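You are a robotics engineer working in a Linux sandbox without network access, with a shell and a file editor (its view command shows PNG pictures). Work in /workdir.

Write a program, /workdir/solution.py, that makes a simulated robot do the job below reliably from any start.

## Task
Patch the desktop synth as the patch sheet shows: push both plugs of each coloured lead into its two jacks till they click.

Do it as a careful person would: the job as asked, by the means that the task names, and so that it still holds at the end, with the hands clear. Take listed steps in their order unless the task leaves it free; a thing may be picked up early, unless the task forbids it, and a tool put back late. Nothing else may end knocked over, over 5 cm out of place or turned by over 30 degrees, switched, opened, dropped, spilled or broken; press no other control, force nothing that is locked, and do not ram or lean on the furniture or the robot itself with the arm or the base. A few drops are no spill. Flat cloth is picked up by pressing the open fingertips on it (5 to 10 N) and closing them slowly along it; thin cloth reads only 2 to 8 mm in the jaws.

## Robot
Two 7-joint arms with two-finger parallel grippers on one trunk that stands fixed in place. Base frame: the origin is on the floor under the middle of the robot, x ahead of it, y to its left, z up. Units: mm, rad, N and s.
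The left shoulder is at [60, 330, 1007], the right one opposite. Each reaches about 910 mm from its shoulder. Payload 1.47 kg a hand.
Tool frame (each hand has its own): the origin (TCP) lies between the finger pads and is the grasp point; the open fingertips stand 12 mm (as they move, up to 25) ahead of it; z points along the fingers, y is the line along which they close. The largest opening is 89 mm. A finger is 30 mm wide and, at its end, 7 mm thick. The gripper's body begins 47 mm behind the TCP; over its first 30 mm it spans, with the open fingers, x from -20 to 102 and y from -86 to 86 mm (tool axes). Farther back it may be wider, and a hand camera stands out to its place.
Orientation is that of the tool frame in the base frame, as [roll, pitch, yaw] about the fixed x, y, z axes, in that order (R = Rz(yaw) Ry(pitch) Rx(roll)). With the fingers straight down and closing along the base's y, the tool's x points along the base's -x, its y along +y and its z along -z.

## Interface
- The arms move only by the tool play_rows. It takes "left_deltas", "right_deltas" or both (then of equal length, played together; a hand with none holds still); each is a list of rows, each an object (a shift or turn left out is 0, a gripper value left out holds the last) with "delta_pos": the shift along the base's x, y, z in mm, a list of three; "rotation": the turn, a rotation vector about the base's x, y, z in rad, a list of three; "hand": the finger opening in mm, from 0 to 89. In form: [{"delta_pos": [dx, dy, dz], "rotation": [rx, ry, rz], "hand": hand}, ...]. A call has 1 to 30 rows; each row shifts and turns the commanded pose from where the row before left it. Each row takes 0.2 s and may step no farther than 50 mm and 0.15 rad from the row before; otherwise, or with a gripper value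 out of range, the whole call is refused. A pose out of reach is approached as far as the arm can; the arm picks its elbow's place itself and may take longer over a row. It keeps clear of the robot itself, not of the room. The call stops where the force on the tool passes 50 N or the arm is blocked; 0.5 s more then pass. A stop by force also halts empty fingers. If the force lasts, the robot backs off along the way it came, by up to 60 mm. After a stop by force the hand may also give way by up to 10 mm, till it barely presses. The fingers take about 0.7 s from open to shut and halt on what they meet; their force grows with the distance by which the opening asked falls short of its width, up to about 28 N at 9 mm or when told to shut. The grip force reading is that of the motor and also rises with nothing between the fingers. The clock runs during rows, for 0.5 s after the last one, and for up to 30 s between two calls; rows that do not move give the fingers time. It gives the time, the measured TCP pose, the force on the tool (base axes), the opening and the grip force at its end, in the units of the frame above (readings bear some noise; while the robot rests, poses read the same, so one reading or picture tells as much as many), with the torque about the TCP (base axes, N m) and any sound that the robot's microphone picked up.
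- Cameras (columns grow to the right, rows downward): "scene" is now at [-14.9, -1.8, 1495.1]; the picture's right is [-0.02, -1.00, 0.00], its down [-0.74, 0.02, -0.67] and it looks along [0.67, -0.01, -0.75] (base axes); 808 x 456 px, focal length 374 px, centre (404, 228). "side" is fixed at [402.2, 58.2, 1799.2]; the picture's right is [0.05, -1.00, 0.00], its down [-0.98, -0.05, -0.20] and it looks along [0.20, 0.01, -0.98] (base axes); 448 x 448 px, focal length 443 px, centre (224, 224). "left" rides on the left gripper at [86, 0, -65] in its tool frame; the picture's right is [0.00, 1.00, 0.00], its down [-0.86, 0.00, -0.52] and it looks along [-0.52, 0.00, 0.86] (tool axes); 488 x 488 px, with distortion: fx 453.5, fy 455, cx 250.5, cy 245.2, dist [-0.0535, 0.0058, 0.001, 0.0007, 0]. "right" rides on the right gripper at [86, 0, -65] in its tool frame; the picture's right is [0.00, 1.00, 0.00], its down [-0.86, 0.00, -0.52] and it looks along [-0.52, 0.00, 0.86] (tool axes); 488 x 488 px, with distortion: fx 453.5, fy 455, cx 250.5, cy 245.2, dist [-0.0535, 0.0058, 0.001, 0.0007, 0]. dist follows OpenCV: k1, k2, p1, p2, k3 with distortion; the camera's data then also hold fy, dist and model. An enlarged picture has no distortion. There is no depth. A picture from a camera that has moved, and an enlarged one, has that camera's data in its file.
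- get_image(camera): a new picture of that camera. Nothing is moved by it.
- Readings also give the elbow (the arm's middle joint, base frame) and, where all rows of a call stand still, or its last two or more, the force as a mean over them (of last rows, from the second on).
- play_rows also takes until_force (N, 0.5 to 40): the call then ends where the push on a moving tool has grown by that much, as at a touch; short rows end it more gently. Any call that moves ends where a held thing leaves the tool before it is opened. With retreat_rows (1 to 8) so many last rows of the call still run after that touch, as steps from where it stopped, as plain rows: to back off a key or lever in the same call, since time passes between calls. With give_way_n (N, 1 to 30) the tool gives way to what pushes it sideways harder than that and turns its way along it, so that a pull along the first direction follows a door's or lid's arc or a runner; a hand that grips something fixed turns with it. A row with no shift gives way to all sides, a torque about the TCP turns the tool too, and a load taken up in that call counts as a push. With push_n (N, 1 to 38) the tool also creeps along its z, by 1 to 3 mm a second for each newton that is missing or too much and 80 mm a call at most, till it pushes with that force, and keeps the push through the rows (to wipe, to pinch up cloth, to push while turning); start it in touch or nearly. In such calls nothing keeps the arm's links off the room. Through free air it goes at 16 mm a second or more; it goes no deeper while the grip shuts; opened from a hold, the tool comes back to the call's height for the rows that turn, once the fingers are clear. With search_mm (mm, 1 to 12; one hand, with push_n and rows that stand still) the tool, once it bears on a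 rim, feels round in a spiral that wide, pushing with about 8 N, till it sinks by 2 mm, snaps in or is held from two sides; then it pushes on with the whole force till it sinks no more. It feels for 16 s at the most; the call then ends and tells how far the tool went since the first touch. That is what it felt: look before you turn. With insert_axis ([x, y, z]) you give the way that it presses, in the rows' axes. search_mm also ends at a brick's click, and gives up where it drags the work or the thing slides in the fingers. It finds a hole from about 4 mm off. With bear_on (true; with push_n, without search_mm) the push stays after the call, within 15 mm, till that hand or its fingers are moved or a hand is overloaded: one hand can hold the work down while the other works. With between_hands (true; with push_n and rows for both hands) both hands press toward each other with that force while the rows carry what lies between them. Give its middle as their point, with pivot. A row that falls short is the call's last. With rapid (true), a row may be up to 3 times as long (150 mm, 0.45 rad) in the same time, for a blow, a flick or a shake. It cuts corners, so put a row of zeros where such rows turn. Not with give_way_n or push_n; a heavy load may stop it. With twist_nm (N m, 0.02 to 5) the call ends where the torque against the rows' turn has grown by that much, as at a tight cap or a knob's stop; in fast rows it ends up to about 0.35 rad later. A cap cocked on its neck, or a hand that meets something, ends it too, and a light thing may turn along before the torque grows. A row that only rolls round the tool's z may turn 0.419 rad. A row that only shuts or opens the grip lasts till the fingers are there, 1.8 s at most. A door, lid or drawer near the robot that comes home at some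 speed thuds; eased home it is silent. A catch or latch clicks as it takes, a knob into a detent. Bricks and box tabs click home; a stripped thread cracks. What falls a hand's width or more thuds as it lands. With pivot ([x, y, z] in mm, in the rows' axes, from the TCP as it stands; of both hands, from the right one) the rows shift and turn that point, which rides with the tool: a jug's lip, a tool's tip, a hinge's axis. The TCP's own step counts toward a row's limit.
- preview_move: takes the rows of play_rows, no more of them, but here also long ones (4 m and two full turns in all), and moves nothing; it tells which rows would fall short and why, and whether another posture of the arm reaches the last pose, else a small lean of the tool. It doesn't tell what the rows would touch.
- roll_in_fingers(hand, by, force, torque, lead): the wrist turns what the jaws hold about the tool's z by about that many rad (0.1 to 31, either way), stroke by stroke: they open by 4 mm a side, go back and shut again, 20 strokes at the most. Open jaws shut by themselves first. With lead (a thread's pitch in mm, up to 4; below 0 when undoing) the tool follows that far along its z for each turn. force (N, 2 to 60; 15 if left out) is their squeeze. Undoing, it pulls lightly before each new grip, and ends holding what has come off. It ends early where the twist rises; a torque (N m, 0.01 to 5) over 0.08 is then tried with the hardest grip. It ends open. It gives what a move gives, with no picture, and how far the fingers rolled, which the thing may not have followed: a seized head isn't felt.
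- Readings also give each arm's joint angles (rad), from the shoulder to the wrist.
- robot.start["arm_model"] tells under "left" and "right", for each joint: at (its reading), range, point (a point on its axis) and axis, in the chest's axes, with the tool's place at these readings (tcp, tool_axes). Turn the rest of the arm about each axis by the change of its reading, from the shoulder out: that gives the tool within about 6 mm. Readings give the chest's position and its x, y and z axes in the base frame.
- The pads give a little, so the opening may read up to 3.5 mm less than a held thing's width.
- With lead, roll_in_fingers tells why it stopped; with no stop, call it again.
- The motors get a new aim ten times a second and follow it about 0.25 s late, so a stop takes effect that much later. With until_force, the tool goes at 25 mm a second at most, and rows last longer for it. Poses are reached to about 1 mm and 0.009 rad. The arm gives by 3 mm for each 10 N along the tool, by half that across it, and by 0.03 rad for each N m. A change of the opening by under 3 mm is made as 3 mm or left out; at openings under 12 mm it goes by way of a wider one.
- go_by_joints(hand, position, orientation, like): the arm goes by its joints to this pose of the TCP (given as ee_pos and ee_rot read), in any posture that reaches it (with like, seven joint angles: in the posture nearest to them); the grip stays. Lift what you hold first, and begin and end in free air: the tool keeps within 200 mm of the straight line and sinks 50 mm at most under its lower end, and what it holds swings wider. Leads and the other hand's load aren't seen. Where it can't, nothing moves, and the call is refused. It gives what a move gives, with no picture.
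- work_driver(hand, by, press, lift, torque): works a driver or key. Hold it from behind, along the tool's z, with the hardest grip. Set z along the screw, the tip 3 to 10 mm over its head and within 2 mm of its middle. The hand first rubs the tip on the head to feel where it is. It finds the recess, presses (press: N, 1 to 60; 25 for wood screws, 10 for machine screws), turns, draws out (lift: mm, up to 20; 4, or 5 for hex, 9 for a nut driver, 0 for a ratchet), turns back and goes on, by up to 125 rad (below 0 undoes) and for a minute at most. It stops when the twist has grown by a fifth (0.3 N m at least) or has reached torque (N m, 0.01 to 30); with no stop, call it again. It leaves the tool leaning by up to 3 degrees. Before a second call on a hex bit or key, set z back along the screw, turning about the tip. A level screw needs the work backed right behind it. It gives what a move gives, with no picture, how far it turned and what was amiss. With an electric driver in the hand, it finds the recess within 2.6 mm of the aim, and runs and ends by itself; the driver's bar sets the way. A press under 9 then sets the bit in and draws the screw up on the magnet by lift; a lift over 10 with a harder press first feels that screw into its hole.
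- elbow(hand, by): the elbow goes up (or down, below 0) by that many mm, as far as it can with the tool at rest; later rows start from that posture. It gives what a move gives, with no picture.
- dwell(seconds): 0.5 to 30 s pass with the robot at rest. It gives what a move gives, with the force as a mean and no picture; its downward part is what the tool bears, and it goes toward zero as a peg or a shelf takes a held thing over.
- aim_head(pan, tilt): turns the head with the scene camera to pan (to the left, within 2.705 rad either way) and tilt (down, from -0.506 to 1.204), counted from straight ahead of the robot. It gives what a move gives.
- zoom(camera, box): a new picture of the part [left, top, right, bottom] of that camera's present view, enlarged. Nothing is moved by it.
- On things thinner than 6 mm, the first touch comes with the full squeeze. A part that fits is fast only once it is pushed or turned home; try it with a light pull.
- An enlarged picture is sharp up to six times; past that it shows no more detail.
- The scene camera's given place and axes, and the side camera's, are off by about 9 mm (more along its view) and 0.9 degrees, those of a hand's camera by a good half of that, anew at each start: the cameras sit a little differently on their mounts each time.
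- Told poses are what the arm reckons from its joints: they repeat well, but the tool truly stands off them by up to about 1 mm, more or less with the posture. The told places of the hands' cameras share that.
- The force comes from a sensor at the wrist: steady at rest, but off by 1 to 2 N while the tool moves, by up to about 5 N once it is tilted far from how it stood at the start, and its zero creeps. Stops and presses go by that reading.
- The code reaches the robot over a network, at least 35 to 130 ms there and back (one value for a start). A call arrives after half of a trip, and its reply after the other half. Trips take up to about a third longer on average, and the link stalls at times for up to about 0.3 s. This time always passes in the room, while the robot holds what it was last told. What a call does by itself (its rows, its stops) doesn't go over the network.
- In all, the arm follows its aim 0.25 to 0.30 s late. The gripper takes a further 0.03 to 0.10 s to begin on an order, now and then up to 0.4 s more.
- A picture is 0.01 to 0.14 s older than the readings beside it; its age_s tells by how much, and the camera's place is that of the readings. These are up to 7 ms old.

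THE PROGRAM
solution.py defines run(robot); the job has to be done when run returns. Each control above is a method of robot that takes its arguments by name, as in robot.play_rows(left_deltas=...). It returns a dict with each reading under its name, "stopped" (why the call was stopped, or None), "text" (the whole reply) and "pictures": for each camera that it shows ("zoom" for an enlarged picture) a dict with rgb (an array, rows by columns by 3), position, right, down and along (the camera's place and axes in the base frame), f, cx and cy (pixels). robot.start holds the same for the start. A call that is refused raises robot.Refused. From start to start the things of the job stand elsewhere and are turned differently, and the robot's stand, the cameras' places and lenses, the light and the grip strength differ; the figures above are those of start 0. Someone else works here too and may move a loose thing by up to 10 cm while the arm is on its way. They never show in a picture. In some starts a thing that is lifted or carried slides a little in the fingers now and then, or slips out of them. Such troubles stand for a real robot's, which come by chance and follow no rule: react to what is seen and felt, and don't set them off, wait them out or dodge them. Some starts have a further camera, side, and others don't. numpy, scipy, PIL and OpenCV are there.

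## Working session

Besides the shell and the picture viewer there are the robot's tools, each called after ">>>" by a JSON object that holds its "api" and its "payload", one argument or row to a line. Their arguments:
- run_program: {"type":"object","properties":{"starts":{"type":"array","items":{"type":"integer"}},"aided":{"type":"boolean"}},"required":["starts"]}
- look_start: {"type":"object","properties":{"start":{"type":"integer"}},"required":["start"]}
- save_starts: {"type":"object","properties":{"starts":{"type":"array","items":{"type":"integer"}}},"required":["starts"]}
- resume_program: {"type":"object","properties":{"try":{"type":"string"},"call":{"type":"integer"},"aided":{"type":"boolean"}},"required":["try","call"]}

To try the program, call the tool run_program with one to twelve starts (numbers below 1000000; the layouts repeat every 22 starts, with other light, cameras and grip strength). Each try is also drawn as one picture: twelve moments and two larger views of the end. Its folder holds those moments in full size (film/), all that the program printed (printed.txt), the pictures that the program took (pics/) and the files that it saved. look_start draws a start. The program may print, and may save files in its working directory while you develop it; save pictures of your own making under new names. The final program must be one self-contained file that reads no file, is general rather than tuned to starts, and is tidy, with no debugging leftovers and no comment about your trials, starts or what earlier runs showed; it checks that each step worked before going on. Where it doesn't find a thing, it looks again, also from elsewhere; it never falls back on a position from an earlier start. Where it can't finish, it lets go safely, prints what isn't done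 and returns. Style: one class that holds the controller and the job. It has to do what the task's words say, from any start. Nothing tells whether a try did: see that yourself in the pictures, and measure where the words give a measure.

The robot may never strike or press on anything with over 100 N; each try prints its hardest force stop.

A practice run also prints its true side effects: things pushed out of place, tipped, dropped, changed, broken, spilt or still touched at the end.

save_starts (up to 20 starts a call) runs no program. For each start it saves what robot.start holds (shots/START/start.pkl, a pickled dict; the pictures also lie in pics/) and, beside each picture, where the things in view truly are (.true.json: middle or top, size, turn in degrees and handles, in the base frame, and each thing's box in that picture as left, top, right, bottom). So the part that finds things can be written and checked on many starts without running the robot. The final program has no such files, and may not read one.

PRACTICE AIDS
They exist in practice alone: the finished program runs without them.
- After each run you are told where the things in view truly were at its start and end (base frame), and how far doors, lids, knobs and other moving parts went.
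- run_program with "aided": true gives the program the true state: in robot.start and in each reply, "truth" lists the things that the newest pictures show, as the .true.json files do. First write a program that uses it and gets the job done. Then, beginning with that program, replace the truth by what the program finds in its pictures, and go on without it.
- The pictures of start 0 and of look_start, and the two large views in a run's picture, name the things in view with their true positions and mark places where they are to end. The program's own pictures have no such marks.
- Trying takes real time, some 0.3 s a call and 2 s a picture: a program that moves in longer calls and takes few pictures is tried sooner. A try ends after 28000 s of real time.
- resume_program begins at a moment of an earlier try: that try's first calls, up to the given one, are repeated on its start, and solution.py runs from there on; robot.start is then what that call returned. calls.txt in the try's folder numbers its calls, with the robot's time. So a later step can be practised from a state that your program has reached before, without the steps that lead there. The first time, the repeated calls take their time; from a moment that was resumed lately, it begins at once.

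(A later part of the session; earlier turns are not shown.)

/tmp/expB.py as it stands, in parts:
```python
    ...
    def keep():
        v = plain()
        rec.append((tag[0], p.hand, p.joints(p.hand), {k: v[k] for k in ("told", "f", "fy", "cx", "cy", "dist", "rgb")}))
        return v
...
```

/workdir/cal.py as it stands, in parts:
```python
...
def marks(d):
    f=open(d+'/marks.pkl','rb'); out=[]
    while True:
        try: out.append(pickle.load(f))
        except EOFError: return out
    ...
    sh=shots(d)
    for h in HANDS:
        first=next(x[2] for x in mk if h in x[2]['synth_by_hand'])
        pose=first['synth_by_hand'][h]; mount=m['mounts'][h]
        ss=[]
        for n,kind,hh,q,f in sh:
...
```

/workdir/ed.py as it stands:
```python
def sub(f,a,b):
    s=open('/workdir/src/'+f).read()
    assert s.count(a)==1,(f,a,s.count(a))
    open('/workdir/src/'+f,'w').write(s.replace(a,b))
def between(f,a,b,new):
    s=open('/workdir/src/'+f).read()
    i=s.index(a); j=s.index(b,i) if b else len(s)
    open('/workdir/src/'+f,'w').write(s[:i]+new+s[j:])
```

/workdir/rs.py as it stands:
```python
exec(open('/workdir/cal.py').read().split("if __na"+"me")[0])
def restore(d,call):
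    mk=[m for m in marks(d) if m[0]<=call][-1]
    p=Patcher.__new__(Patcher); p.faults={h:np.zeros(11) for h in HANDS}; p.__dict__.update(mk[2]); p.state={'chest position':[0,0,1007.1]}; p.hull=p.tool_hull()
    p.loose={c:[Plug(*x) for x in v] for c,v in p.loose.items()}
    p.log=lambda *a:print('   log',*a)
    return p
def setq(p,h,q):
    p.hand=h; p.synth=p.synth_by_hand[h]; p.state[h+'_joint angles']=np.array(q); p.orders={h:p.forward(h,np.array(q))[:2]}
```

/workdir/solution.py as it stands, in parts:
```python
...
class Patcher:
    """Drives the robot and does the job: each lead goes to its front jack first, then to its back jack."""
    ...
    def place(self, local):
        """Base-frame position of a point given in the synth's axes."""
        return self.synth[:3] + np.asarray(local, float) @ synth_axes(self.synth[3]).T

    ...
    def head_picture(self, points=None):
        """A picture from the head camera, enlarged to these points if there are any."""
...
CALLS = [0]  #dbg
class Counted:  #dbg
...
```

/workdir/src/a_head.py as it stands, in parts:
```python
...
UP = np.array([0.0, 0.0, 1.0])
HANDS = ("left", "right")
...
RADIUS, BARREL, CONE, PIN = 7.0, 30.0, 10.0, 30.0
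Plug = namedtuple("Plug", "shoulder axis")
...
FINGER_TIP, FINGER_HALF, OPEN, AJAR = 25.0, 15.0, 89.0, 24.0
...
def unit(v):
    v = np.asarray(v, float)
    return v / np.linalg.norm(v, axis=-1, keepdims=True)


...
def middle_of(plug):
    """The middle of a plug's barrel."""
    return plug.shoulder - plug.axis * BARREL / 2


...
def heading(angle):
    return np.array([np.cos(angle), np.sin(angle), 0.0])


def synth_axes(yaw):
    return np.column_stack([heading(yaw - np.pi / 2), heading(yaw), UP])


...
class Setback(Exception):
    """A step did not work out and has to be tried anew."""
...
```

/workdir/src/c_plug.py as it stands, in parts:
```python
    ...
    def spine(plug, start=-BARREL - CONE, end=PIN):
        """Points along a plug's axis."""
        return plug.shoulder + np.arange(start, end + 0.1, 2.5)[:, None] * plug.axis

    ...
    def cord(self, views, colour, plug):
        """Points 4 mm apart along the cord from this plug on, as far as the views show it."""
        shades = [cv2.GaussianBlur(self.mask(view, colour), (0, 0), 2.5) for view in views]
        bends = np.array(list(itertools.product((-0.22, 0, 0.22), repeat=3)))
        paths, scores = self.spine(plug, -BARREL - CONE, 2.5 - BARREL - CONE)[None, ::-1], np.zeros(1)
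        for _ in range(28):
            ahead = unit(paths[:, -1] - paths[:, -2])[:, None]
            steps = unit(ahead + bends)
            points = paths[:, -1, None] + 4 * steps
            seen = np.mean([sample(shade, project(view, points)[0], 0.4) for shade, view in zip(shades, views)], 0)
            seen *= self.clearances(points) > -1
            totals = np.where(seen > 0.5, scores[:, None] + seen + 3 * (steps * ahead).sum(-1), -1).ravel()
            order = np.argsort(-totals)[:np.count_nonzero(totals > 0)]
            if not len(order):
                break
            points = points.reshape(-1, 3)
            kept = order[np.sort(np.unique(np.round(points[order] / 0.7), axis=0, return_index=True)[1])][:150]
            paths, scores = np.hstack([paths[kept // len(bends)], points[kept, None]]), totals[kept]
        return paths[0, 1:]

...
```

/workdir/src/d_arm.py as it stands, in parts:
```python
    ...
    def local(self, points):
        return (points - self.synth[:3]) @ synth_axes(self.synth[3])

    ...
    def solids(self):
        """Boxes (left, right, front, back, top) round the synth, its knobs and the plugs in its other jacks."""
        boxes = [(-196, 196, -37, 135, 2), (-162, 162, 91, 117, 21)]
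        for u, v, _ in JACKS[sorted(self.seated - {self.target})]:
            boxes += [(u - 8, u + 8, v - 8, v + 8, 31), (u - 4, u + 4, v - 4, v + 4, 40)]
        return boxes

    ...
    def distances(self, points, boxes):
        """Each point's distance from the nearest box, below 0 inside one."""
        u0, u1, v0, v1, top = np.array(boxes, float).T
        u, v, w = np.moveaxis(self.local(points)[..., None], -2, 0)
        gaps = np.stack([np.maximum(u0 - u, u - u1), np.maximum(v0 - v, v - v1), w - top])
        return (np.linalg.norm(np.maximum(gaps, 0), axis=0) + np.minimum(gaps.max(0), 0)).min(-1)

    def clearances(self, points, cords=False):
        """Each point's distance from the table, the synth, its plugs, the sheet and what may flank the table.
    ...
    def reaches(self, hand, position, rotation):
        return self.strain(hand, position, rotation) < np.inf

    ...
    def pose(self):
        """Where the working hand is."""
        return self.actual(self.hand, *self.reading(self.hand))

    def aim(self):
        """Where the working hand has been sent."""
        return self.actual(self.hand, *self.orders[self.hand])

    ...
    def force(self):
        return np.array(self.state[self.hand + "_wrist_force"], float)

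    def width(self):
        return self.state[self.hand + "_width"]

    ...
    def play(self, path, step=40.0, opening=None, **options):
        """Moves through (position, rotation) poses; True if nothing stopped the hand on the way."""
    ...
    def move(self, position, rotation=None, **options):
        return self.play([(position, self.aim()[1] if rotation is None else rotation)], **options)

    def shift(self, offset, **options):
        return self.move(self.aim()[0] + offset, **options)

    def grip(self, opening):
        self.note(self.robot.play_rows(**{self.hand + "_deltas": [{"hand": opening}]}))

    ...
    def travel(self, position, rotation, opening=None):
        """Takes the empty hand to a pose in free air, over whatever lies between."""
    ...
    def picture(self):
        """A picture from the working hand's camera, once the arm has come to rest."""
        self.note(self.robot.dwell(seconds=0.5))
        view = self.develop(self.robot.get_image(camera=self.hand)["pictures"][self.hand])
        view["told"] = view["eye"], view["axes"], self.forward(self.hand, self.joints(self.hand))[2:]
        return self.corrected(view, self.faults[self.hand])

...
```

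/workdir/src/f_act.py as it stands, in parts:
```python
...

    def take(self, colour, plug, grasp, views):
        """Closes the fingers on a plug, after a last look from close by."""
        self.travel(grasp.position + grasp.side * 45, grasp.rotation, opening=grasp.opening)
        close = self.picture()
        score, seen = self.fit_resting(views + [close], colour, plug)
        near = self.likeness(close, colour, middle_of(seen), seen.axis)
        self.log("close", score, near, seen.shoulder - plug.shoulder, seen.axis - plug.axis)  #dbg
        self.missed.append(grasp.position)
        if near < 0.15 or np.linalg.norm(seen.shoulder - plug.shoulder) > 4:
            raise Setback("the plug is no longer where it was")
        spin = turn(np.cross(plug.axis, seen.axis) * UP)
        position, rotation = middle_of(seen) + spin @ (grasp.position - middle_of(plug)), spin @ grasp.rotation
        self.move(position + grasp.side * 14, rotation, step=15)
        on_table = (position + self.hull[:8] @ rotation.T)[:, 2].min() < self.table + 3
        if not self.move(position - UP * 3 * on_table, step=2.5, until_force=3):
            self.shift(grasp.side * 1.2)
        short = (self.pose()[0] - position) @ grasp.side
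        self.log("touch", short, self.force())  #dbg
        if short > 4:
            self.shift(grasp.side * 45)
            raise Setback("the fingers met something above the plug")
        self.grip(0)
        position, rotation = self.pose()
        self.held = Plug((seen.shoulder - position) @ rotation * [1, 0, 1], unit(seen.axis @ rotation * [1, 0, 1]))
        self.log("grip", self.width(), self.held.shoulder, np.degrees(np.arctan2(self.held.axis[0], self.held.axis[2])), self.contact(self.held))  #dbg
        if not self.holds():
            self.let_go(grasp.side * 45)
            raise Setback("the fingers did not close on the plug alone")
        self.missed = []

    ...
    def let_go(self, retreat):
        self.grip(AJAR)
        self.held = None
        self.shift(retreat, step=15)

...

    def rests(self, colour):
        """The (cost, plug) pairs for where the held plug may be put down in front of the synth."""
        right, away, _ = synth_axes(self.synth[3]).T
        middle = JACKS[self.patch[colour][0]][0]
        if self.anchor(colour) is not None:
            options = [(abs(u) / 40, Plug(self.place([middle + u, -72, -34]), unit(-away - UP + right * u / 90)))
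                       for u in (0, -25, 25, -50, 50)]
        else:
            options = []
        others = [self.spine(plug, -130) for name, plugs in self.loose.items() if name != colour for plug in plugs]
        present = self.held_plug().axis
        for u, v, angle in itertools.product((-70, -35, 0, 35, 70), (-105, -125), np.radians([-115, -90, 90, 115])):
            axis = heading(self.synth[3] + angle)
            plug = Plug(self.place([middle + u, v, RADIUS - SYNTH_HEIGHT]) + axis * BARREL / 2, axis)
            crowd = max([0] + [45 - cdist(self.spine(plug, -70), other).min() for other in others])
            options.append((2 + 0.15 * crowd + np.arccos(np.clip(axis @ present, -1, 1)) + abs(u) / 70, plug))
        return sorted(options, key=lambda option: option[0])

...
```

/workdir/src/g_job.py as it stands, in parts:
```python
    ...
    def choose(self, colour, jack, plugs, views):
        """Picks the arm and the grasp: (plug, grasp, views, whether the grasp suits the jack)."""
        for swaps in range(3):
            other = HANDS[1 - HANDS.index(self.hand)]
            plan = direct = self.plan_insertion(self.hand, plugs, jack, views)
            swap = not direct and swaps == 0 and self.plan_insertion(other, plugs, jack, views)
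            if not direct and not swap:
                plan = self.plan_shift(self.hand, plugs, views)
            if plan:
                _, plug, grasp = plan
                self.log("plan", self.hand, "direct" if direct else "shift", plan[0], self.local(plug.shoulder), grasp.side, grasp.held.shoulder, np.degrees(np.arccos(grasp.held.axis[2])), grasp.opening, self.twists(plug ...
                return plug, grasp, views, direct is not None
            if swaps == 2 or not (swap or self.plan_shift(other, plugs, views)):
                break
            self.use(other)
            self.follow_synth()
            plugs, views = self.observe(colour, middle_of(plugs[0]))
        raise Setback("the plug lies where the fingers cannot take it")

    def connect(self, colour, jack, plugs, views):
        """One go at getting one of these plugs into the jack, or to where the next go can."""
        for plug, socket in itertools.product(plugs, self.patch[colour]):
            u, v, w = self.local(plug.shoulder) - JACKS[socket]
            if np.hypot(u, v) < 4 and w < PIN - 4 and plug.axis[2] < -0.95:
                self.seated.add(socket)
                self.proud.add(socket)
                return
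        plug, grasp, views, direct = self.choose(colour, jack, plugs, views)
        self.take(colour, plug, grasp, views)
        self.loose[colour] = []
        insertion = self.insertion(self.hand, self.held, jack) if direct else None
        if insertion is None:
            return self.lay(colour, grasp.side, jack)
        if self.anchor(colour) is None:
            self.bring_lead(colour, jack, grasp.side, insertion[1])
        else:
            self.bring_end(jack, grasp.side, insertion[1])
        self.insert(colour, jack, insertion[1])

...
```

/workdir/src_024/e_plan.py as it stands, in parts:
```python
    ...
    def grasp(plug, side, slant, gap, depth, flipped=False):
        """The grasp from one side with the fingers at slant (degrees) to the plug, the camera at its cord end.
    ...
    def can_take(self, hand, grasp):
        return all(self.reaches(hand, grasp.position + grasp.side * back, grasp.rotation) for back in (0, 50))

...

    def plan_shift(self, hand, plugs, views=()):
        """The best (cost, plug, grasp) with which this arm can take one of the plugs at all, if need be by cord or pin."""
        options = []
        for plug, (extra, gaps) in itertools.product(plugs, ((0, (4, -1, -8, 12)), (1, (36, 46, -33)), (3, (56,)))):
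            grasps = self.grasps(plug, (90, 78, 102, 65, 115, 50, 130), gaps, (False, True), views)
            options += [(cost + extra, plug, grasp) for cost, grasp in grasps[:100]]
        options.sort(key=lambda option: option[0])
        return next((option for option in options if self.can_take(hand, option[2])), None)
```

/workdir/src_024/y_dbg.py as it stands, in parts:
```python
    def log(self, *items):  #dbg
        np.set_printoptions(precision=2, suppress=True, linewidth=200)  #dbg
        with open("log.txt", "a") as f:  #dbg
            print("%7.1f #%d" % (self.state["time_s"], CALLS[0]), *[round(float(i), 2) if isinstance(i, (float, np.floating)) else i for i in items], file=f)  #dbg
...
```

View /workdir/v/a.png

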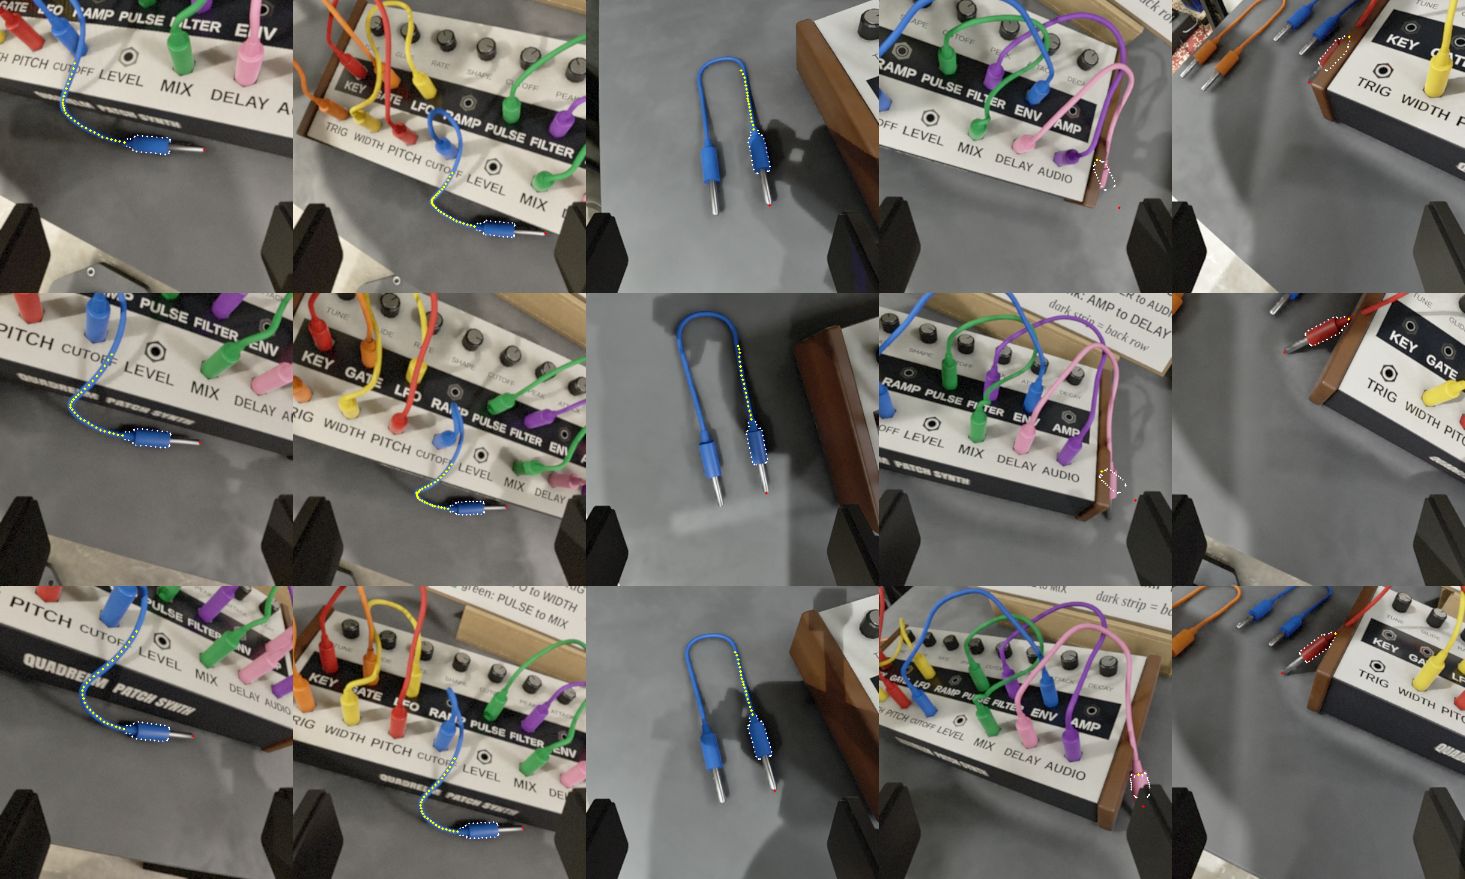

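```bash
cd /workdir; cp t.py tc.py; cat > t.py <<'E'
from ed import *
sub('c_plug.py',"self.clearances(points) > -1","self.clearances(points) > -5")
sub('c_plug.py',"seen + 3 * (steps * ahead)","seen + 1.5 * (steps * ahead)")
sub('c_plug.py',"np.round(points[order] / 0.7), axis=0, return_index=True)[1])][:150]","np.round(points[order] / 0.8), axis=0, return_index=True)[1])][:400]")
between('e_plan.py','    def plan_shift(',None,'''    def plan_shift(self, hand, colour, plugs, views):
        """The best (cost, plug, grasp) with which this arm can move one of the plugs at all, or None.

        If need be it takes the cone, the pin or the cord; a grasp on the cord holds no plug.
        """
        options = []
        for plug in plugs:
            for extra, gaps in ((0, (4, -1, -8, 12)), (1, (36, -33))):
                grasps = self.grasps(plug, (90, 78, 102, 65, 115, 50, 130), gaps, (False, True), views)
                options += [(cost + extra, plug, grasp) for cost, grasp in grasps[:100]]
        best = self.first_in_reach(hand, options)
        if best is None or best[0] > 4:
            for plug in plugs:
                cord = self.cord(views, colour, plug)
                for k in range(4, len(cord) - 3, 3):
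                    axis = unit(cord[k - 3] - cord[k + 3])
                    middle = cord[k] + UP * max(0, self.table + RADIUS - cord[k][2])
                    grasps = self.grasps(Plug(middle + axis * (36 + FINGER_HALF), axis), (90, 65, 115), (36,), (False, True), views)
                    options += [(cost + 3 + k / 15, plug, grasp._replace(held=None)) for cost, grasp in grasps[:20]]
            best = self.first_in_reach(hand, options)
        return best

    def first_in_reach(self, hand, options):
        return next((option for option in sorted(options, key=lambda option: option[0]) if self.can_take(hand, option[2])), None)

''')
sub('g_job.py',"plan = self.plan_shift(self.hand, plugs, views)","plan = self.plan_shift(self.hand, colour, plugs, views)")
sub('g_job.py',"self.plan_shift(other, plugs, views)","self.plan_shift(other, colour, plugs, views)")
sub('g_job.py',"grasp.side, grasp.held.shoulder, np.degrees(np.arccos(grasp.held.axis[2])), grasp.opening","grasp.side, grasp.held and grasp.held.shoulder, grasp.held and np.degrees(np.arccos(grasp.held.axis[2])), grasp.opening")
sub('g_job.py','''        self.take(colour, plug, grasp, views)
''','''        if grasp.held is None:
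            return self.drag(colour, plug, grasp)
        self.take(colour, plug, grasp, views)
''')
between('f_act.py','''        self.move(position + grasp.side * 14, rotation, step=15)''','''        position, rotation = self.pose()
        self.held = Plug((seen''','''        self.pinch(position, rotation, grasp.side)
''')
sub('f_act.py','''    def take(self''','''    def pinch(self, position, rotation, side):
        """Feels its way to a grasp pose from this side and shuts the fingers."""
        self.move(position + side * 14, rotation, step=15)
        on_table = (position + self.hull[:8] @ rotation.T)[:, 2].min() < self.table + 3
        if not self.move(position - UP * 3 * on_table, step=2.5, until_force=3):
            self.shift(side * 1.2)
        short = (self.pose()[0] - position) @ side
        self.log("touch", short, self.force())  #dbg
        if short > 4:
            self.shift(side * 45)
            raise Setback("the fingers met something on their way")
        self.grip(0)

    def take(self''')
sub('f_act.py','''    def rests(self, colour):''','''    def crowding(self, colour, plug):
        """How near to the other loose leads this plug and its cord would lie."""
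        others = [self.spine(other, -130) for name, plugs in self.loose.items() if name != colour for other in plugs]
        return max([0] + [45 - cdist(self.spine(plug, -70), other).min() for other in others])

    def drag(self, colour, plug, grasp):
        """Draws a plug that the fingers cannot get round out into the open by its cord."""
        above = max(0, middle_of(plug)[2] - self.table - RADIUS)
        lift = UP * (50 if above > 40 else 12)

        def merit(offset):
            lying = Plug(plug.shoulder + offset - UP * above, unit(plug.axis * [1, 1, 1e-3]))
            room = self.distances(self.spine(lying), self.solids()).min()
            beyond = max(0, -130 - self.local(self.spine(lying))[:, 1].min())
            return min(room, 60) - beyond - self.crowding(colour, lying) - 0.15 * np.linalg.norm(offset)

        offsets = [heading(self.synth[3] + angle) * length for angle in np.arange(8) * np.pi / 4 for length in (60, 110, 160)]
        offsets = [offset for offset in offsets if self.reaches(self.hand, grasp.position + lift + offset, grasp.rotation)
                   and all(self.room(grasp.position + lift + offset * t, grasp.rotation) > 0 for t in (0.25, 0.5, 0.75, 1))]
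        self.missed.append(grasp.position)
        if not offsets:
            raise Setback("there is no room to draw the lead out")
        offset = max(offsets, key=merit)
        self.travel(grasp.position + grasp.side * 45, grasp.rotation, opening=grasp.opening)
        self.picture()  #dbg
        self.pinch(grasp.position, grasp.rotation, grasp.side)
        self.log("drag", self.width(), offset @ synth_axes(self.synth[3]), merit(offset))  #dbg
        caught = 1.5 < self.width() < 6
        if caught:
            start, rotation = self.aim()
            self.play([(start + lift, rotation), (start + lift + offset, rotation)], step=5, until_force=4)
            self.shift(-UP * np.clip(self.room(*self.aim()) - 1, 1, lift[2] + above), step=5, until_force=3)
            self.loose[colour] = [Plug(plug.shoulder + offset - UP * above, plug.axis)]
        self.let_go(grasp.side * 45)
        if not caught:
            raise Setback("the fingers did not close on the cord")

    def rests(self, colour):''')
sub('f_act.py','''        others = [self.spine(plug, -130) for name, plugs in self.loose.items() if name != colour for plug in plugs]
        present''','''        present''')
sub('f_act.py','''            crowd = max([0] + [45 - cdist(self.spine(plug, -70), other).min() for other in others])
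            options.append((2 + 0.15 * crowd + np.arccos(np.clip(axis @ present, -1, 1)) + abs(u) / 70, plug))
''','''            swing = np.arccos(np.clip(axis @ present, -1, 1))
            options.append((2 + 0.15 * self.crowding(colour, plug) + swing + abs(u) / 70, plug))
''')
E
python3 t.py && ./build.sh; python3 - <<'E'
s=open('/workdir/tc.py').read()
s=s.replace("    row=[]\n","""    for h in HANDS:
        t=time.time(); r=p.plan_shift(h,c,[pl],vs); print('  ',h,round(time.time()-t,1),r and (round(r[0],2),r[2].held is None,p.local(r[2].position+r[2].rotation[:,2]*18).round(),r[2].rotation[:,2].round(2),r[2].rotation[:,1].round(2),r[2].opening))
    row=[]
""")
open('/workdir/tc.py','w').write(s)
E
python3 tc.py
```

```text
runs/024_start17 1078 29 0.45
[[17.0, -55.0, -52.0], [2.0, -56.0, -47.0], [-13.0, -53.0, -42.0], [-23.0, -51.0, -30.0], [-26.0, -47.0, -15.0], [-20.0, -42.0, -1.0], [-13.0, -33.0, 10.0], [-8.0, -20.0, 17.0]]
   left 1.8 (np.float64(6.22), True, array([-19., -42.,  11.]), array([ 0.27, -0.17, -0.95]), array([-0.52, -0.85,  0.  ]), 16.0)
   right 1.7 (np.float64(6.22), True, array([-19., -42.,  11.]), array([ 0.27, -0.17, -0.95]), array([-0.52, -0.85,  0.  ]), 16.0)
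runs/024_start17 1052 29 0.38
[[19.0, -59.0, -51.0], [4.0, -61.0, -46.0], [-10.0, -59.0, -39.0], [-21.0, -55.0, -28.0], [-24.0, -48.0, -14.0], [-18.0, -40.0, -2.0], [-12.0, -30.0, 8.0], [-8.0, -16.0, 16.0]]
   left 1.7 (np.float64(6.22), True, array([-16., -38.,   9.]), array([ 0.21, -0.08, -0.97]), array([-0.38, -0.93, -0.  ]), 16.0)
   right 1.8 (np.float64(6.22), True, array([-16., -38.,   9.]), array([ 0.21, -0.08, -0.97]), array([-0.38, -0.93, -0.  ]), 16.0)
runs/024_start15 800 29 0.22
[[-253.0, 88.0, -51.0], [-251.0, 104.0, -51.0], [-249.0, 120.0, -54.0], [-246.0, 135.0, -57.0], [-244.0, 150.0, -52.0], [-245.0, 155.0, -37.0], [-253.0, 152.0, -23.0], [-257.0, 143.0, -11.0]]
   left 0.4 (np.float64(1.24), False, array([-256.,   66.,  -48.]), array([ 0.21, -0.02, -0.98]), array([ 0.1,  1. , -0. ]), 24.0)
   right 0.4 (np.float64(1.32), False, array([-256.,   63.,  -45.]), array([ 0.42, -0.04, -0.91]), array([-0.1, -1. , -0. ]), 24.0)
runs/024_start11 806 1 0.01
[[202.0, 17.0, -36.0]]
   left 1.7 None
   right 1.6 (np.float64(3.83), False, array([210., -29.,  11.]), array([-0.12,  0.18, -0.98]), array([ 0.01, -0.98, -0.18]), 16.0)
runs/024_start15 590 1 0.01
[[-197.0, 29.0, -8.0]]
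   left 1.5 (np.float64(3.51), False, array([-232.,   -0.,  -43.]), array([-0.11, -0.17, -0.98]), array([-0.82, -0.54,  0.19]), 16.0)
   right 1.5 (np.float64(3.92), False, array([-229.,   -0.,  -45.]), array([ 0.22, -0.23, -0.95]), array([-0.72, -0.69,  0.  ]), 16.0)
```

```bash
cd /workdir; cat > t.py <<'E'
from ed import *
sub('c_plug.py',"seen *= self.clearances(points) > -5","seen *= (self.distances(points, self.solids()) > -5) & (points[..., 2] > self.table - 3)")
E
python3 t.py; ./build.sh; python3 tc.py | grep -A1 start15 | head -2
cat > mkres.py <<'E'
"""mkres.py DIR CALL 'python code' : solution.py = dev build that takes up the state of the last mark before CALL"""
exec(open('/workdir/rs.py').read())
import subprocess,base64
d,call,code=sys.argv[1],int(sys.argv[2]),sys.argv[3]
subprocess.run(['./build.sh'])
mk=[m for m in marks(d) if m[0]<=call][-1]; print(mk[0],mk[1])
def plain(o):
    if isinstance(o,dict): return {k:plain(v) for k,v in o.items()}
    if isinstance(o,np.ndarray): return ('ND',o.tolist())
    if isinstance(o,(list,tuple,set)): return (type(o).__name__ if type(o) in (list,set) else 'tuple',[plain(v) for v in o])
    return o.item() if isinstance(o,(np.floating,np.integer,np.bool_)) else o
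open('solution.py','a').write('''
KEEP=%r
def back(o):
    if isinstance(o,dict): return {k:back(v) for k,v in o.items()}
    if isinstance(o,tuple): return np.array(o[1]) if o[0]=='ND' else {'list':list,'set':set,'tuple':tuple}[o[0]](back(v) for v in o[1])
    return o
def run(robot):
    robot = Counted(robot); CALLS[0] = %d; keep = back(KEEP)
    robot.start = dict(robot.start, arm_model=keep["models"]); robot.start.setdefault("head pan, tilt", [keep["pan"], 0.84])
    p = Patcher(robot); p.__dict__.update(keep); p.loose = {c: [Plug(*x) for x in v] for c, v in p.loose.items()}
    def snap(): p.head_picture(p.place([(u, v, w) for u in (-260, 260) for v in (-150, 150) for w in (-50, 100)]))
%s
'''%(plain(mk[2]),call,'\n'.join('    '+l for l in code.split('\n'))))
subprocess.run(['python3','-m','py_compile','solution.py'])
E
python3 mkres.py runs/024_start17 1080 'p.missed = []
p.patch_lead("blue")
p.inspect(); p.use(None); snap(); print(p.missing())'; sed -n 1078,1084p runs/024_start17/calls.txt
```

```text
runs/024_start15 800 29 0.29
[[-253.0, 88.0, -51.0], [-251.0, 104.0, -51.0], [-249.0, 120.0, -54.0], [-246.0, 135.0, -57.0], [-243.0, 151.0, -57.0], [-241.0, 167.0, -55.0], [-249.0, 180.0, -54.0], [-263.0, 188.0, -57.0]]
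1080 ('blue', 14)
1078 1659.1 s get_image
1079 1660.6 s get_image
1080 1660.8 s zoom
1081 1663.9 s go_by_joints
1082 1665.0 s dwell
1083 1665.1 s get_image
1084 1668.3 s go_by_joints
```

>>> {"api": "resume_program", "payload": {
  "try": "024_start17",
  "call": 1080,
  "aided": true
}}

```text
start 17: the program ran to its end; ended at 1821 s after 110 calls; force stops 1, the hardest at 50 N; side effects: none; picture: runs/025_start17/film.png
truly, at the start (base frame, mm): red patch lead middle [735.0, -327.0, 733.0]; red patch plug middle [647.0, -305.0, 737.0], turned -43.0 degrees; red patch plug middle [647.0, -349.0, 737.0], turned 71.0 degrees; orange patch lead middle [707.0, 267.0, 733.0]; orange patch plug middle [620.0, 293.0, 737.0], turned -64.0 degrees; orange patch plug middle [618.0, 249.0, 737.0], turned 24.0 degrees; yellow patch lead middle [534.0, -318.0, 733.0]; yellow patch plug middle [554.0, -229.0, 737.0], turned -151.0 degrees; yellow patch plug middle [510.0, -230.0, 737.0], turned -64.0 degrees; green patch lead middle [550.0, 213.0, 733.0]; green patch plug middle [515.0, 130.0, 737.0], turned 7.0 degrees; green patch plug middle [558.0, 123.0, 737.0], turned 156.0 degrees; blue patch lead middle [758.0, 130.0, 733.0]; blue patch plug middle [686.0, 185.0, 737.0], turned -95.0 degrees; blue patch plug middle [668.0, 144.0, 737.0], turned 33.0 degrees; purple patch lead middle [542.0, -104.0, 733.0]
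truly, at the end (base frame, mm): red patch lead middle [664.0, -165.0, 868.0]; red patch plug middle [658.0, -113.0, 793.0], turned -179.0 degrees; red patch plug middle [621.0, -204.0, 793.0], turned 175.0 degrees; orange patch lead middle [646.0, -128.0, 878.0]; orange patch plug middle [664.0, -155.0, 795.0], turned 30.0 degrees; orange patch plug middle [608.0, -121.0, 793.0], turned 173.0 degrees; yellow patch lead middle [676.0, -164.0, 838.0]; yellow patch plug middle [615.0, -162.0, 793.0], turned -151.0 degrees; yellow patch plug middle [671.0, -196.0, 793.0], turned -127.0 degrees; green patch lead middle [643.0, -292.0, 820.0]; green patch plug middle [717.0, -266.0, 795.0], turned -51.0 degrees; green patch plug middle [641.0, -328.0, 805.0], turned -163.0 degrees; blue patch lead middle [655.0, -317.0, 836.0]; blue patch plug middle [594.0, -352.0, 755.0], turned -151.0 degrees; blue patch plug middle [697.0, -362.0, 793.0], turned 98.0 degrees; purple patch lead middle [707.0, -381.0, 842.0]
[('green', 5), ('blue', 3)]
```

```bash
cd /workdir; ls runs/025_start17; cat runs/025_start17/printed.txt | head; grep -v " press \| found " runs/025_start17/log.txt | sed 's/array//g; s/  */ /g' | cut -c1-210 | head -120
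```

```text
calls.txt
film
film.png
log.txt
marks.pkl
pics
printed.txt
solution.py
[('green', 5), ('blue', 3)]
 1659.9 #1080 ==== blue 14
 1663.1 #1081 . r 0 joints off [ 0.23 -0.68 0.02] F [0.1, 1.1, 1.0] q [ 0.39 -0.34 0. 2.57 0.01 0.03 -0.01] []
 1664.1 #1083 sight 0.15 0.41
 1665.6 #1084 . r 0 joints off [ 0.05 0.02 -0.31] F [-0.2, 1.0, 1.0] q [ 0.38 -0.14 0.01 2.16 0.01 0.43 -0.01] []
 1666.7 #1086 sight 0.05 0.39
 1668.8 #1087 . r 0 joints off [-0.53 -0.66 0.07] F [-0.3, 0.8, 0.9] q [-0.63 -0.36 0.01 2.03 0. 1.47 -0. ] []
 1669.9 #1091 synth 0.78 [ 626.38 -271.89 790. 0.15]
 1672.8 #1092 . r 0 joints off [ 0.44 0.24 -1.2 ] F [-0.7, 0.9, 1.1] q [ 0.09 -0.29 0.02 2.31 0.01 0.44 0. ] []
 1673.9 #1094 sight 0.73 0.79
 1673.9 #1094 follow [3, 4, 11, 14] [5.13 5.63 0. 1.69]
 1676.9 #1095 . r 0 joints off [ 0.38 -0.23 -0.76] F [0.3, 0.7, 1.0] q [ 0.04 -0.04 0.29 2.46 1.77 0.24 -1.67] []
 1678.1 #1096 . r 3 {} off [-0.22 -0.54 -0.77] F [-0.1, 0.8, 0.7] q [ 0.04 0.08 0.28 2.43 2.03 0.25 -1.97] []
 1684.1 #1099 . r 0 joints off [-0.19 0.09 -0.45] F [-0.3, 0.9, 1.0] q [ 0.58 0.09 -0.2 2.4 -1.58 0.2 1.49] []
 1686.8 #1102 . r 0 joints off [-0.69 -0.13 -0.88] F [-0.2, 1.3, 1.0] q [ 1.1 0.18 -0.39 2.46 -1.84 0.69 1.98] []
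 1687.9 #1104 confirmed blue 0.83 [-106.3 -64.41 -37.48] [-0.51 -0.52 -0.68] 1
 1687.9 #1104 confirmed blue 0.83 [-137.46 -35.78 6.37] [-0.73 -0.68 0.01] 2
 1687.9 #1104 plan right direct 1.02 [-106.3 -64.41 -37.48] [-0.77 -0.07 0.63] [-4.45 0. 33.15] 42.0 24.0 False
 1691.3 #1105 . r 0 joints off [-0.39 0.03 0.11] F [-1.0, 0.9, 0.9] q [ 0.56 0.18 -0.06 2.07 -0.43 0.99 0.34] []
 1692.9 #1106 . r 5 {} off [ 0.21 -0.08 -0.49] F [-1.3, 1.0, 0.6] q [ 0.55 0.33 -0.07 2.12 -0.5 0.8 0.43] []
 1694.0 #1108 close 0.76 0.56 [-0.01 0. -0.01] [-0. 0. 0.]
 1695.3 #1109 . r 3 {} off [ 0.82 -0.41 -0.52] F [-1.3, 1.2, 0.7] q [ 0.54 0.43 -0.08 2.04 -0.49 0.78 0.42] []
 1697.9 #1110 . r 6 {'until_force': 3} off [ 0.14 1.18 -0.55] F [-1.3, 0.9, 0.8] q [ 0.53 0.47 -0.08 2. -0.49 0.77 0.42] []
 1697.9 #1110 touch -0.54 [-1.3 0.9 0.8]
 1699.7 #1111 grip 13.9 [-4.5 0. 32.69] -42.09 18.5
 1699.7 #1111 carry room 20.94 21
 1716.3 #1112 . r 21 {'until_force': 9} off [ 0.09 -0. -0.5 ] F [-0.7, 1.2, 1.1] q [-0.24 0.43 0.02 2.13 -0.94 -0.22 0.72] []
 1717.4 #1114 hover [] [0. 0. 0.]
 1718.5 #1115 . r 2 {} off [-0.19 0.04 -0.4 ] F [-0.7, 1.5, 1.5] q [-0.23 0.46 -0.02 2.11 -0.94 -0.25 0.7 ] []
 1720.3 #1116 . r 8 {'until_force': 3.5} off [-0.3 0.84 8.8 ] F [-0.9, 1.4, 1.7] q [-0.18 0.48 -0.07 2.12 -0.91 -0.27 0.69] stopped in row 6 (right hand): the force on the tool changed by as much as was asked; 
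 1720.3 #1116 gauge 0.84
 1721.1 #1117 . r 1 {} off [ 0.6 -0.95 -0.64] F [-0.4, 1.3, 1.0] q [-0.26 0.46 0.01 2.11 -0.94 -0.24 0.7 ] []
 1722.1 #1118 . r 2 {} off [-0.29 -1.42 -0.74] F [-0.7, 1.0, 0.8] q [-0.2 0.45 -0.03 2.13 -0.92 -0.25 0.7 ] []
 1723.5 #1119 . r 4 {'until_force': 3.5} off [ 0.22 -0.72 -0.34] F [-0.3, 1.1, 1.0] q [-0.16 0.47 -0.07 2.13 -0.89 -0.28 0.69] []
 1726.5 #1120 . r 11 {'until_force': 4} off [-0.18 -0.72 -0.64] F [-0.4, 1.3, 0.8] q [-0.16 0.47 -0.07 2.13 -0.88 -0.28 0.68] []
 1729.7 #1121 . r 13 {'until_force': 4} off [ 0.12 -0.52 -0.64] F [-0.5, 1.3, 1.2] q [-0.16 0.47 -0.07 2.13 -0.88 -0.27 0.68] []
 1732.9 #1122 . r 13 {'until_force': 4} off [ 0.52 -0.82 -0.84] F [-0.7, 1.0, 1.1] q [-0.16 0.47 -0.06 2.13 -0.87 -0.27 0.67] []
 1735.9 #1123 . r 12 {'until_force': 4} off [-0.28 -1.92 0.06] F [-0.6, 0.9, 0.8] q [-0.17 0.47 -0.06 2.14 -0.86 -0.27 0.66] []
 1738.9 #1124 . r 12 {'until_force': 4} off [-0.38 -1.42 -0.44] F [-0.8, 0.9, 0.1] q [-0.17 0.47 -0.06 2.14 -0.85 -0.27 0.65] []
 1742.1 #1125 . r 13 {'until_force': 4} off [-0.18 -0.52 -0.34] F [-0.2, 1.0, 0.8] q [-0.17 0.47 -0.06 2.14 -0.84 -0.27 0.64] []
 1744.0 #1128 . r 1 {} off [ 0.02 -0.92 -0.34] F [-0.4, 1.2, 0.7] q [-0.18 0.46 -0.05 2.14 -0.85 -0.27 0.65] []
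 1745.9 #1129 . r 7 {'until_force': 3.5} off [ 0.61 -0.42 6.16] F [0.3, 1.3, 1.3] q [-0.14 0.48 -0.09 2.14 -0.82 -0.29 0.63] stopped in row 6 (right hand): the force on the tool changed by as much as was asked;
 1745.9 #1129 peck 0.0 0.0 25.2 [1.1 0. 0.3] 0.0
 1746.7 #1130 . r 1 {} off [-0.23 0.3 0.4 ] F [0.5, 1.1, 2.8] q [-0.13 0.49 -0.1 2.14 -0.81 -0.3 0.63] []
 1747.7 #1131 . r 1 {} off [-0.62 0.16 0.3 ] F [0.7, 1.8, 3.5] q [-0.13 0.5 -0.1 2.13 -0.81 -0.3 0.63] []
 1748.5 #1132 . r 1 {} off [-0.4 -0. 0.2] F [2.9, 1.7, 1.9] q [-0.12 0.5 -0.11 2.14 -0.81 -0.31 0.62] []
 1749.3 #1133 . r 1 {} off [-1.01 -0.32 1.7 ] F [-1.1, 1.7, 5.9] q [-0.12 0.5 -0.1 2.13 -0.81 -0.3 0.62] []
 1750.1 #1134 . r 1 {} off [-1.22 -0.44 4.3 ] F [-1.8, 1.9, 8.2] q [-0.11 0.5 -0.12 2.14 -0.8 -0.32 0.62] []
 1750.9 #1135 . r 1 {} off [-0.82 -0.62 6.1 ] F [-3.2, 1.8, 11.4] q [-0.1 0.51 -0.13 2.14 -0.79 -0.32 0.61] []
 1751.7 #1136 . r 1 {} off [ 0.1 -0.77 5.6 ] F [0.6, 2.1, 7.9] q [-0.11 0.52 -0.12 2.13 -0.8 -0.32 0.62] []
 1752.5 #1137 . r 1 {} off [-0.12 -1.01 6.17] F [-2.1, 1.1, 10.8] q [-0.11 0.52 -0.12 2.13 -0.79 -0.32 0.61] []
 1753.3 #1138 . r 1 {} off [ 0.07 -1.05 7.57] F [-1.3, 1.6, 11.8] q [-0.1 0.52 -0.13 2.13 -0.79 -0.33 0.61] []
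 1754.0 #1139 . r 1 {} off [ 0.12 -1.04 8.67] F [-2.5, 0.5, 14.3] q [-0.09 0.52 -0.14 2.13 -0.78 -0.33 0.61] []
 1754.8 #1140 . r 1 {} off [ 1.03 -0.8 9.67] F [-3.2, 1.3, 16.0] q [-0.09 0.53 -0.13 2.13 -0.78 -0.33 0.61] []
 1755.8 #1141 . r 2 {} off [ 0.2 -0. 0.1] F [3.9, 2.1, 1.8] q [-0.11 0.52 -0.12 2.13 -0.79 -0.32 0.61] []
 1755.8 #1141 standing grasp 42.09 29.5
 1759.1 #1143 . r 4 {} off [-1.2 -0.86 -0.66] F [-0.8, 0.6, 0.1] q [-0.28 0.46 0.08 2.1 -0.87 -0.19 0.64] []
 1760.1 #1144 top grip 6.9
 1760.9 #1145 . r 1 {} off [-1.19 -0.51 2.54] F [-2.8, 1.2, 4.8] q [-0.23 0.46 0.02 2.1 -0.86 -0.23 0.64] []
 1761.7 #1146 . r 1 {} off [-0.19 -0.49 5.64] F [-4.4, 1.0, 8.5] q [-0.21 0.46 0. 2.1 -0.85 -0.22 0.64] []
 1762.5 #1147 . r 1 {} off [ 0.79 -0.81 8.54] F [-4.6, 1.3, 11.9] q [-0.22 0.47 0.01 2.11 -0.85 -0.23 0.64] []
 1763.3 #1148 . r 1 {} off [ 1.83 -1.02 11.54] F [-2.3, 1.1, 14.3] q [-0.21 0.47 -0. 2.11 -0.85 -0.24 0.64] []
 1764.1 #1149 . r 1 {} off [ 2.38 -0.97 14.14] F [-3.4, 0.7, 18.1] q [-0.22 0.47 0.01 2.1 -0.86 -0.23 0.64] []
 1764.9 #1150 . r 1 {} off [ 2.95 -0.7 16.64] F [-3.8, 0.2, 20.2] q [-0.18 0.47 -0.03 2.11 -0.84 -0.24 0.64] []
 1765.7 #1151 . r 1 {} off [ 3.95 -0.68 18.94] F [-3.1, 1.1, 22.8] q [-0.19 0.47 -0.02 2.11 -0.84 -0.24 0.64] []
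 1766.5 #1152 . r 1 {} off [ 4.64 -0.73 21.84] F [-5.0, 0.1, 26.0] q [-0.17 0.47 -0.04 2.11 -0.83 -0.25 0.64] []
 1767.3 #1153 NOTE r 1 {} off [ 4.6 -0.68 14.54] F [1.7, 1.0, 16.0] q [-0.2 0.49 -0.01 2.1 -0.85 -0.24 0.63] ['heard: snap']
 1768.1 #1154 . r 1 {} off [ 3.95 -1. 16.94] F [-1.2, 0.4, 19.3] q [-0.19 0.49 -0.02 2.1 -0.84 -0.26 0.64] []
 1769.3 #1155 . r 3 {} off [0. 0. 0.] F [2.7, 1.1, 0.9] q [-0.19 0.49 -0.02 2.11 -0.84 -0.26 0.63] []
 1776.3 #1157 . r 27 {'until_force': 4} off [-0.51 -1.15 -0.5 ] F [-0.4, 0.9, 0.8] q [-1.71 0.23 1.52 2.41 -0.74 0.02 0.42] []
 1776.3 #1157 detour 29.21 2
 1779.0 #1158 . r 0 joints off [ 0.78 -0.96 -1.98] F [0.9, 2.1, 0.5] q [-0.79 -0.48 0.78 2.21 -0.29 -0.32 0.14] []
 1780.8 #1159 . r 0 joints off [ 0.8 -1.5 -2.16] F [0.3, 1.2, 1.1] q [ 0.11 -0.49 0.01 2.69 0.01 0.05 -0. ] []
 1783.3 #1160 . r 3 {} off [-0.3 -0.1 -0.36] F [0.1, 1.1, 1.2] q [ 0.1 -0.5 0.01 2.69 0.01 0.06 0. ] []
 1784.4 #1162 sight 0.81 0.81
 1784.4 #1162 follow [3, 4, 11] [-0.41 -0.52 0. 0.39]
 1785.8 #1163 . r 0 joints off [0.44 0.27 0.29] F [-0.1, 1.1, 1.1] q [ 0.24 -0.21 0.01 2.67 0.02 -0.18 -0.02] []
 1786.9 #1165 detour 31.13 2
 1788.7 #1166 . r 0 joints off [-0.5 0.23 0.04] F [1.1, 1.6, 0.6] q [-0.38 -0.16 0.38 2.66 -0.39 -0.89 0.02] []
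 1790.3 #1167 . r 0 joints off [-0.05 -0.02 -0.07] F [0.7, 1.0, 0.4] q [-0.99 0.58 0.73 2.65 -0.82 -0.89 0.08] []
 1791.4 #1169 detour 39.48 2
 1793.8 #1170 . r 0 joints off [-0.35 -0.79 0.14] F [0.2, 1.0, 0.6] q [ 0.24 0.23 0.01 2.9 -0. -0.9 -0. ] []
 1796.0 #1171 . r 0 joints off [-0.02 0.25 0.71] F [0.4, 1.5, 1.0] q [ 1.49 0.56 -0.72 2.65 0.83 -0.89 -0.1 ] []
 1797.1 #1173 inspect red 2 0.97 [ 0.61 -0.47 -0.48] False
 1797.1 #1173 inspect red 8 0.88 [-0.1 -0.55 -1.2 ] False
 1797.1 #1173 inspect orange 0 0.98 [ 0.5 -0.86 -0.1 ] False
 1797.1 #1173 inspect orange 9 0.93 [-0.03 -0.82 0.65] False
 1797.1 #1173 inspect yellow 1 0.92 [ 0.3 -0.51 -0.75] False
 1797.1 #1173 inspect yellow 10 0.71 [ 0.29 -0.59 -1.38] False
 1797.1 #1173 inspect blue 3 0.0 [-0. -0. -2.] True
 1797.1 #1173 PROUD set() -0.61
 1799.9 #1174 . r 0 joints off [ 0.1 -0.5 0.24] F [0.1, 0.9, 1.1] q [ 0.11 -0.5 0. 2.69 0.02 0.06 -0.02] []
 1800.9 #1176 sight 0.81 0.81
 1800.9 #1176 follow [3, 4, 11] [-0.06 -0.5 0. 0.35]
 1803.3 #1177 . r 0 joints off [-0.13 -0.11 0.03] F [0.6, 1.4, 1.1] q [-1. 0.3 0.64 2.69 -0.57 -0.82 0.17] []
 1806.6 #1180 . r 0 joints off [-2.03 18.71 -4.32] F [1.5, 28.4, -13.6] q [-1.81 1.51 0.97 2.56 -1.04 -0.46 -0.52] []
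 1806.6 #1180 SETBACK in look
 1808.5 #1181 . r 2 {} off [ 1.8 -18.71 4.3 ] F [1.6, 1.4, 0.7] q [-1.87 1.35 1.11 2.61 -0.98 -0.43 -0.45] []
 1810.1 #1182 . r 2 {} off [ 2.3 -18.51 3.8 ] F [1.3, 1.6, 0.6] q [-1.92 1.26 1.24 2.64 -0.92 -0.4 -0.36] []
 1810.1 #1182 detour 25.15 2
 1812.9 #1183 . r 0 joints off [0.49 0.19 0.6 ] F [0.2, 0.7, 1.0] q [-0.57 0.1 0.42 2.52 -1.03 -0.19 0.34] []
 1815.0 #1184 . r 0 joints off [ 0.02 -0.64 0.22] F [-0.4, 1.3, 1.1] q [ 0.63 -0.35 -0.28 2.36 -1.33 0.74 1.21] []
 1816.8 #1185 . r 6 {} off [-0.78 -0.07 -0.58] F [-0.5, 1.7, 1.5] q [ 0.57 -0.13 -0.28 2.46 -1.71 0.63 1.71] []
 1817.8 #1187 inspect green 5 1.0 [ 0.15 -0.42 11.5 ] False
 1817.8 #1187 inspect green 12 0.01 [ 0.27 -0.34 3.84] False
 1817.8 #1187 inspect blue 14 0.87 [ 0.24 -0.67 -1.39] False
 1817.8 #1187 inspect purple 7 1.0 [ 0.54 -0.01 -0.69] False
 1817.8 #1187 inspect purple 13 0.86 [-0.03 0.23 -0.63] False
 1817.8 #1187 inspect pink 6 1.0 [ 0.42 -0.27 -0.67] False
 1817.8 #1187 inspect pink 15 0.1 [-0.37 0.06 2.7 ] False
 1817.8 #1187 PROUD {5} -0.67
 1821.1 #1188 . r 0 joints off [-0.63 0.44 -0.23] F [-0.9, 0.4, 0.6] q [-0.63 -0.36 0.01 2.03 0. 1.48 -0. ] []
```

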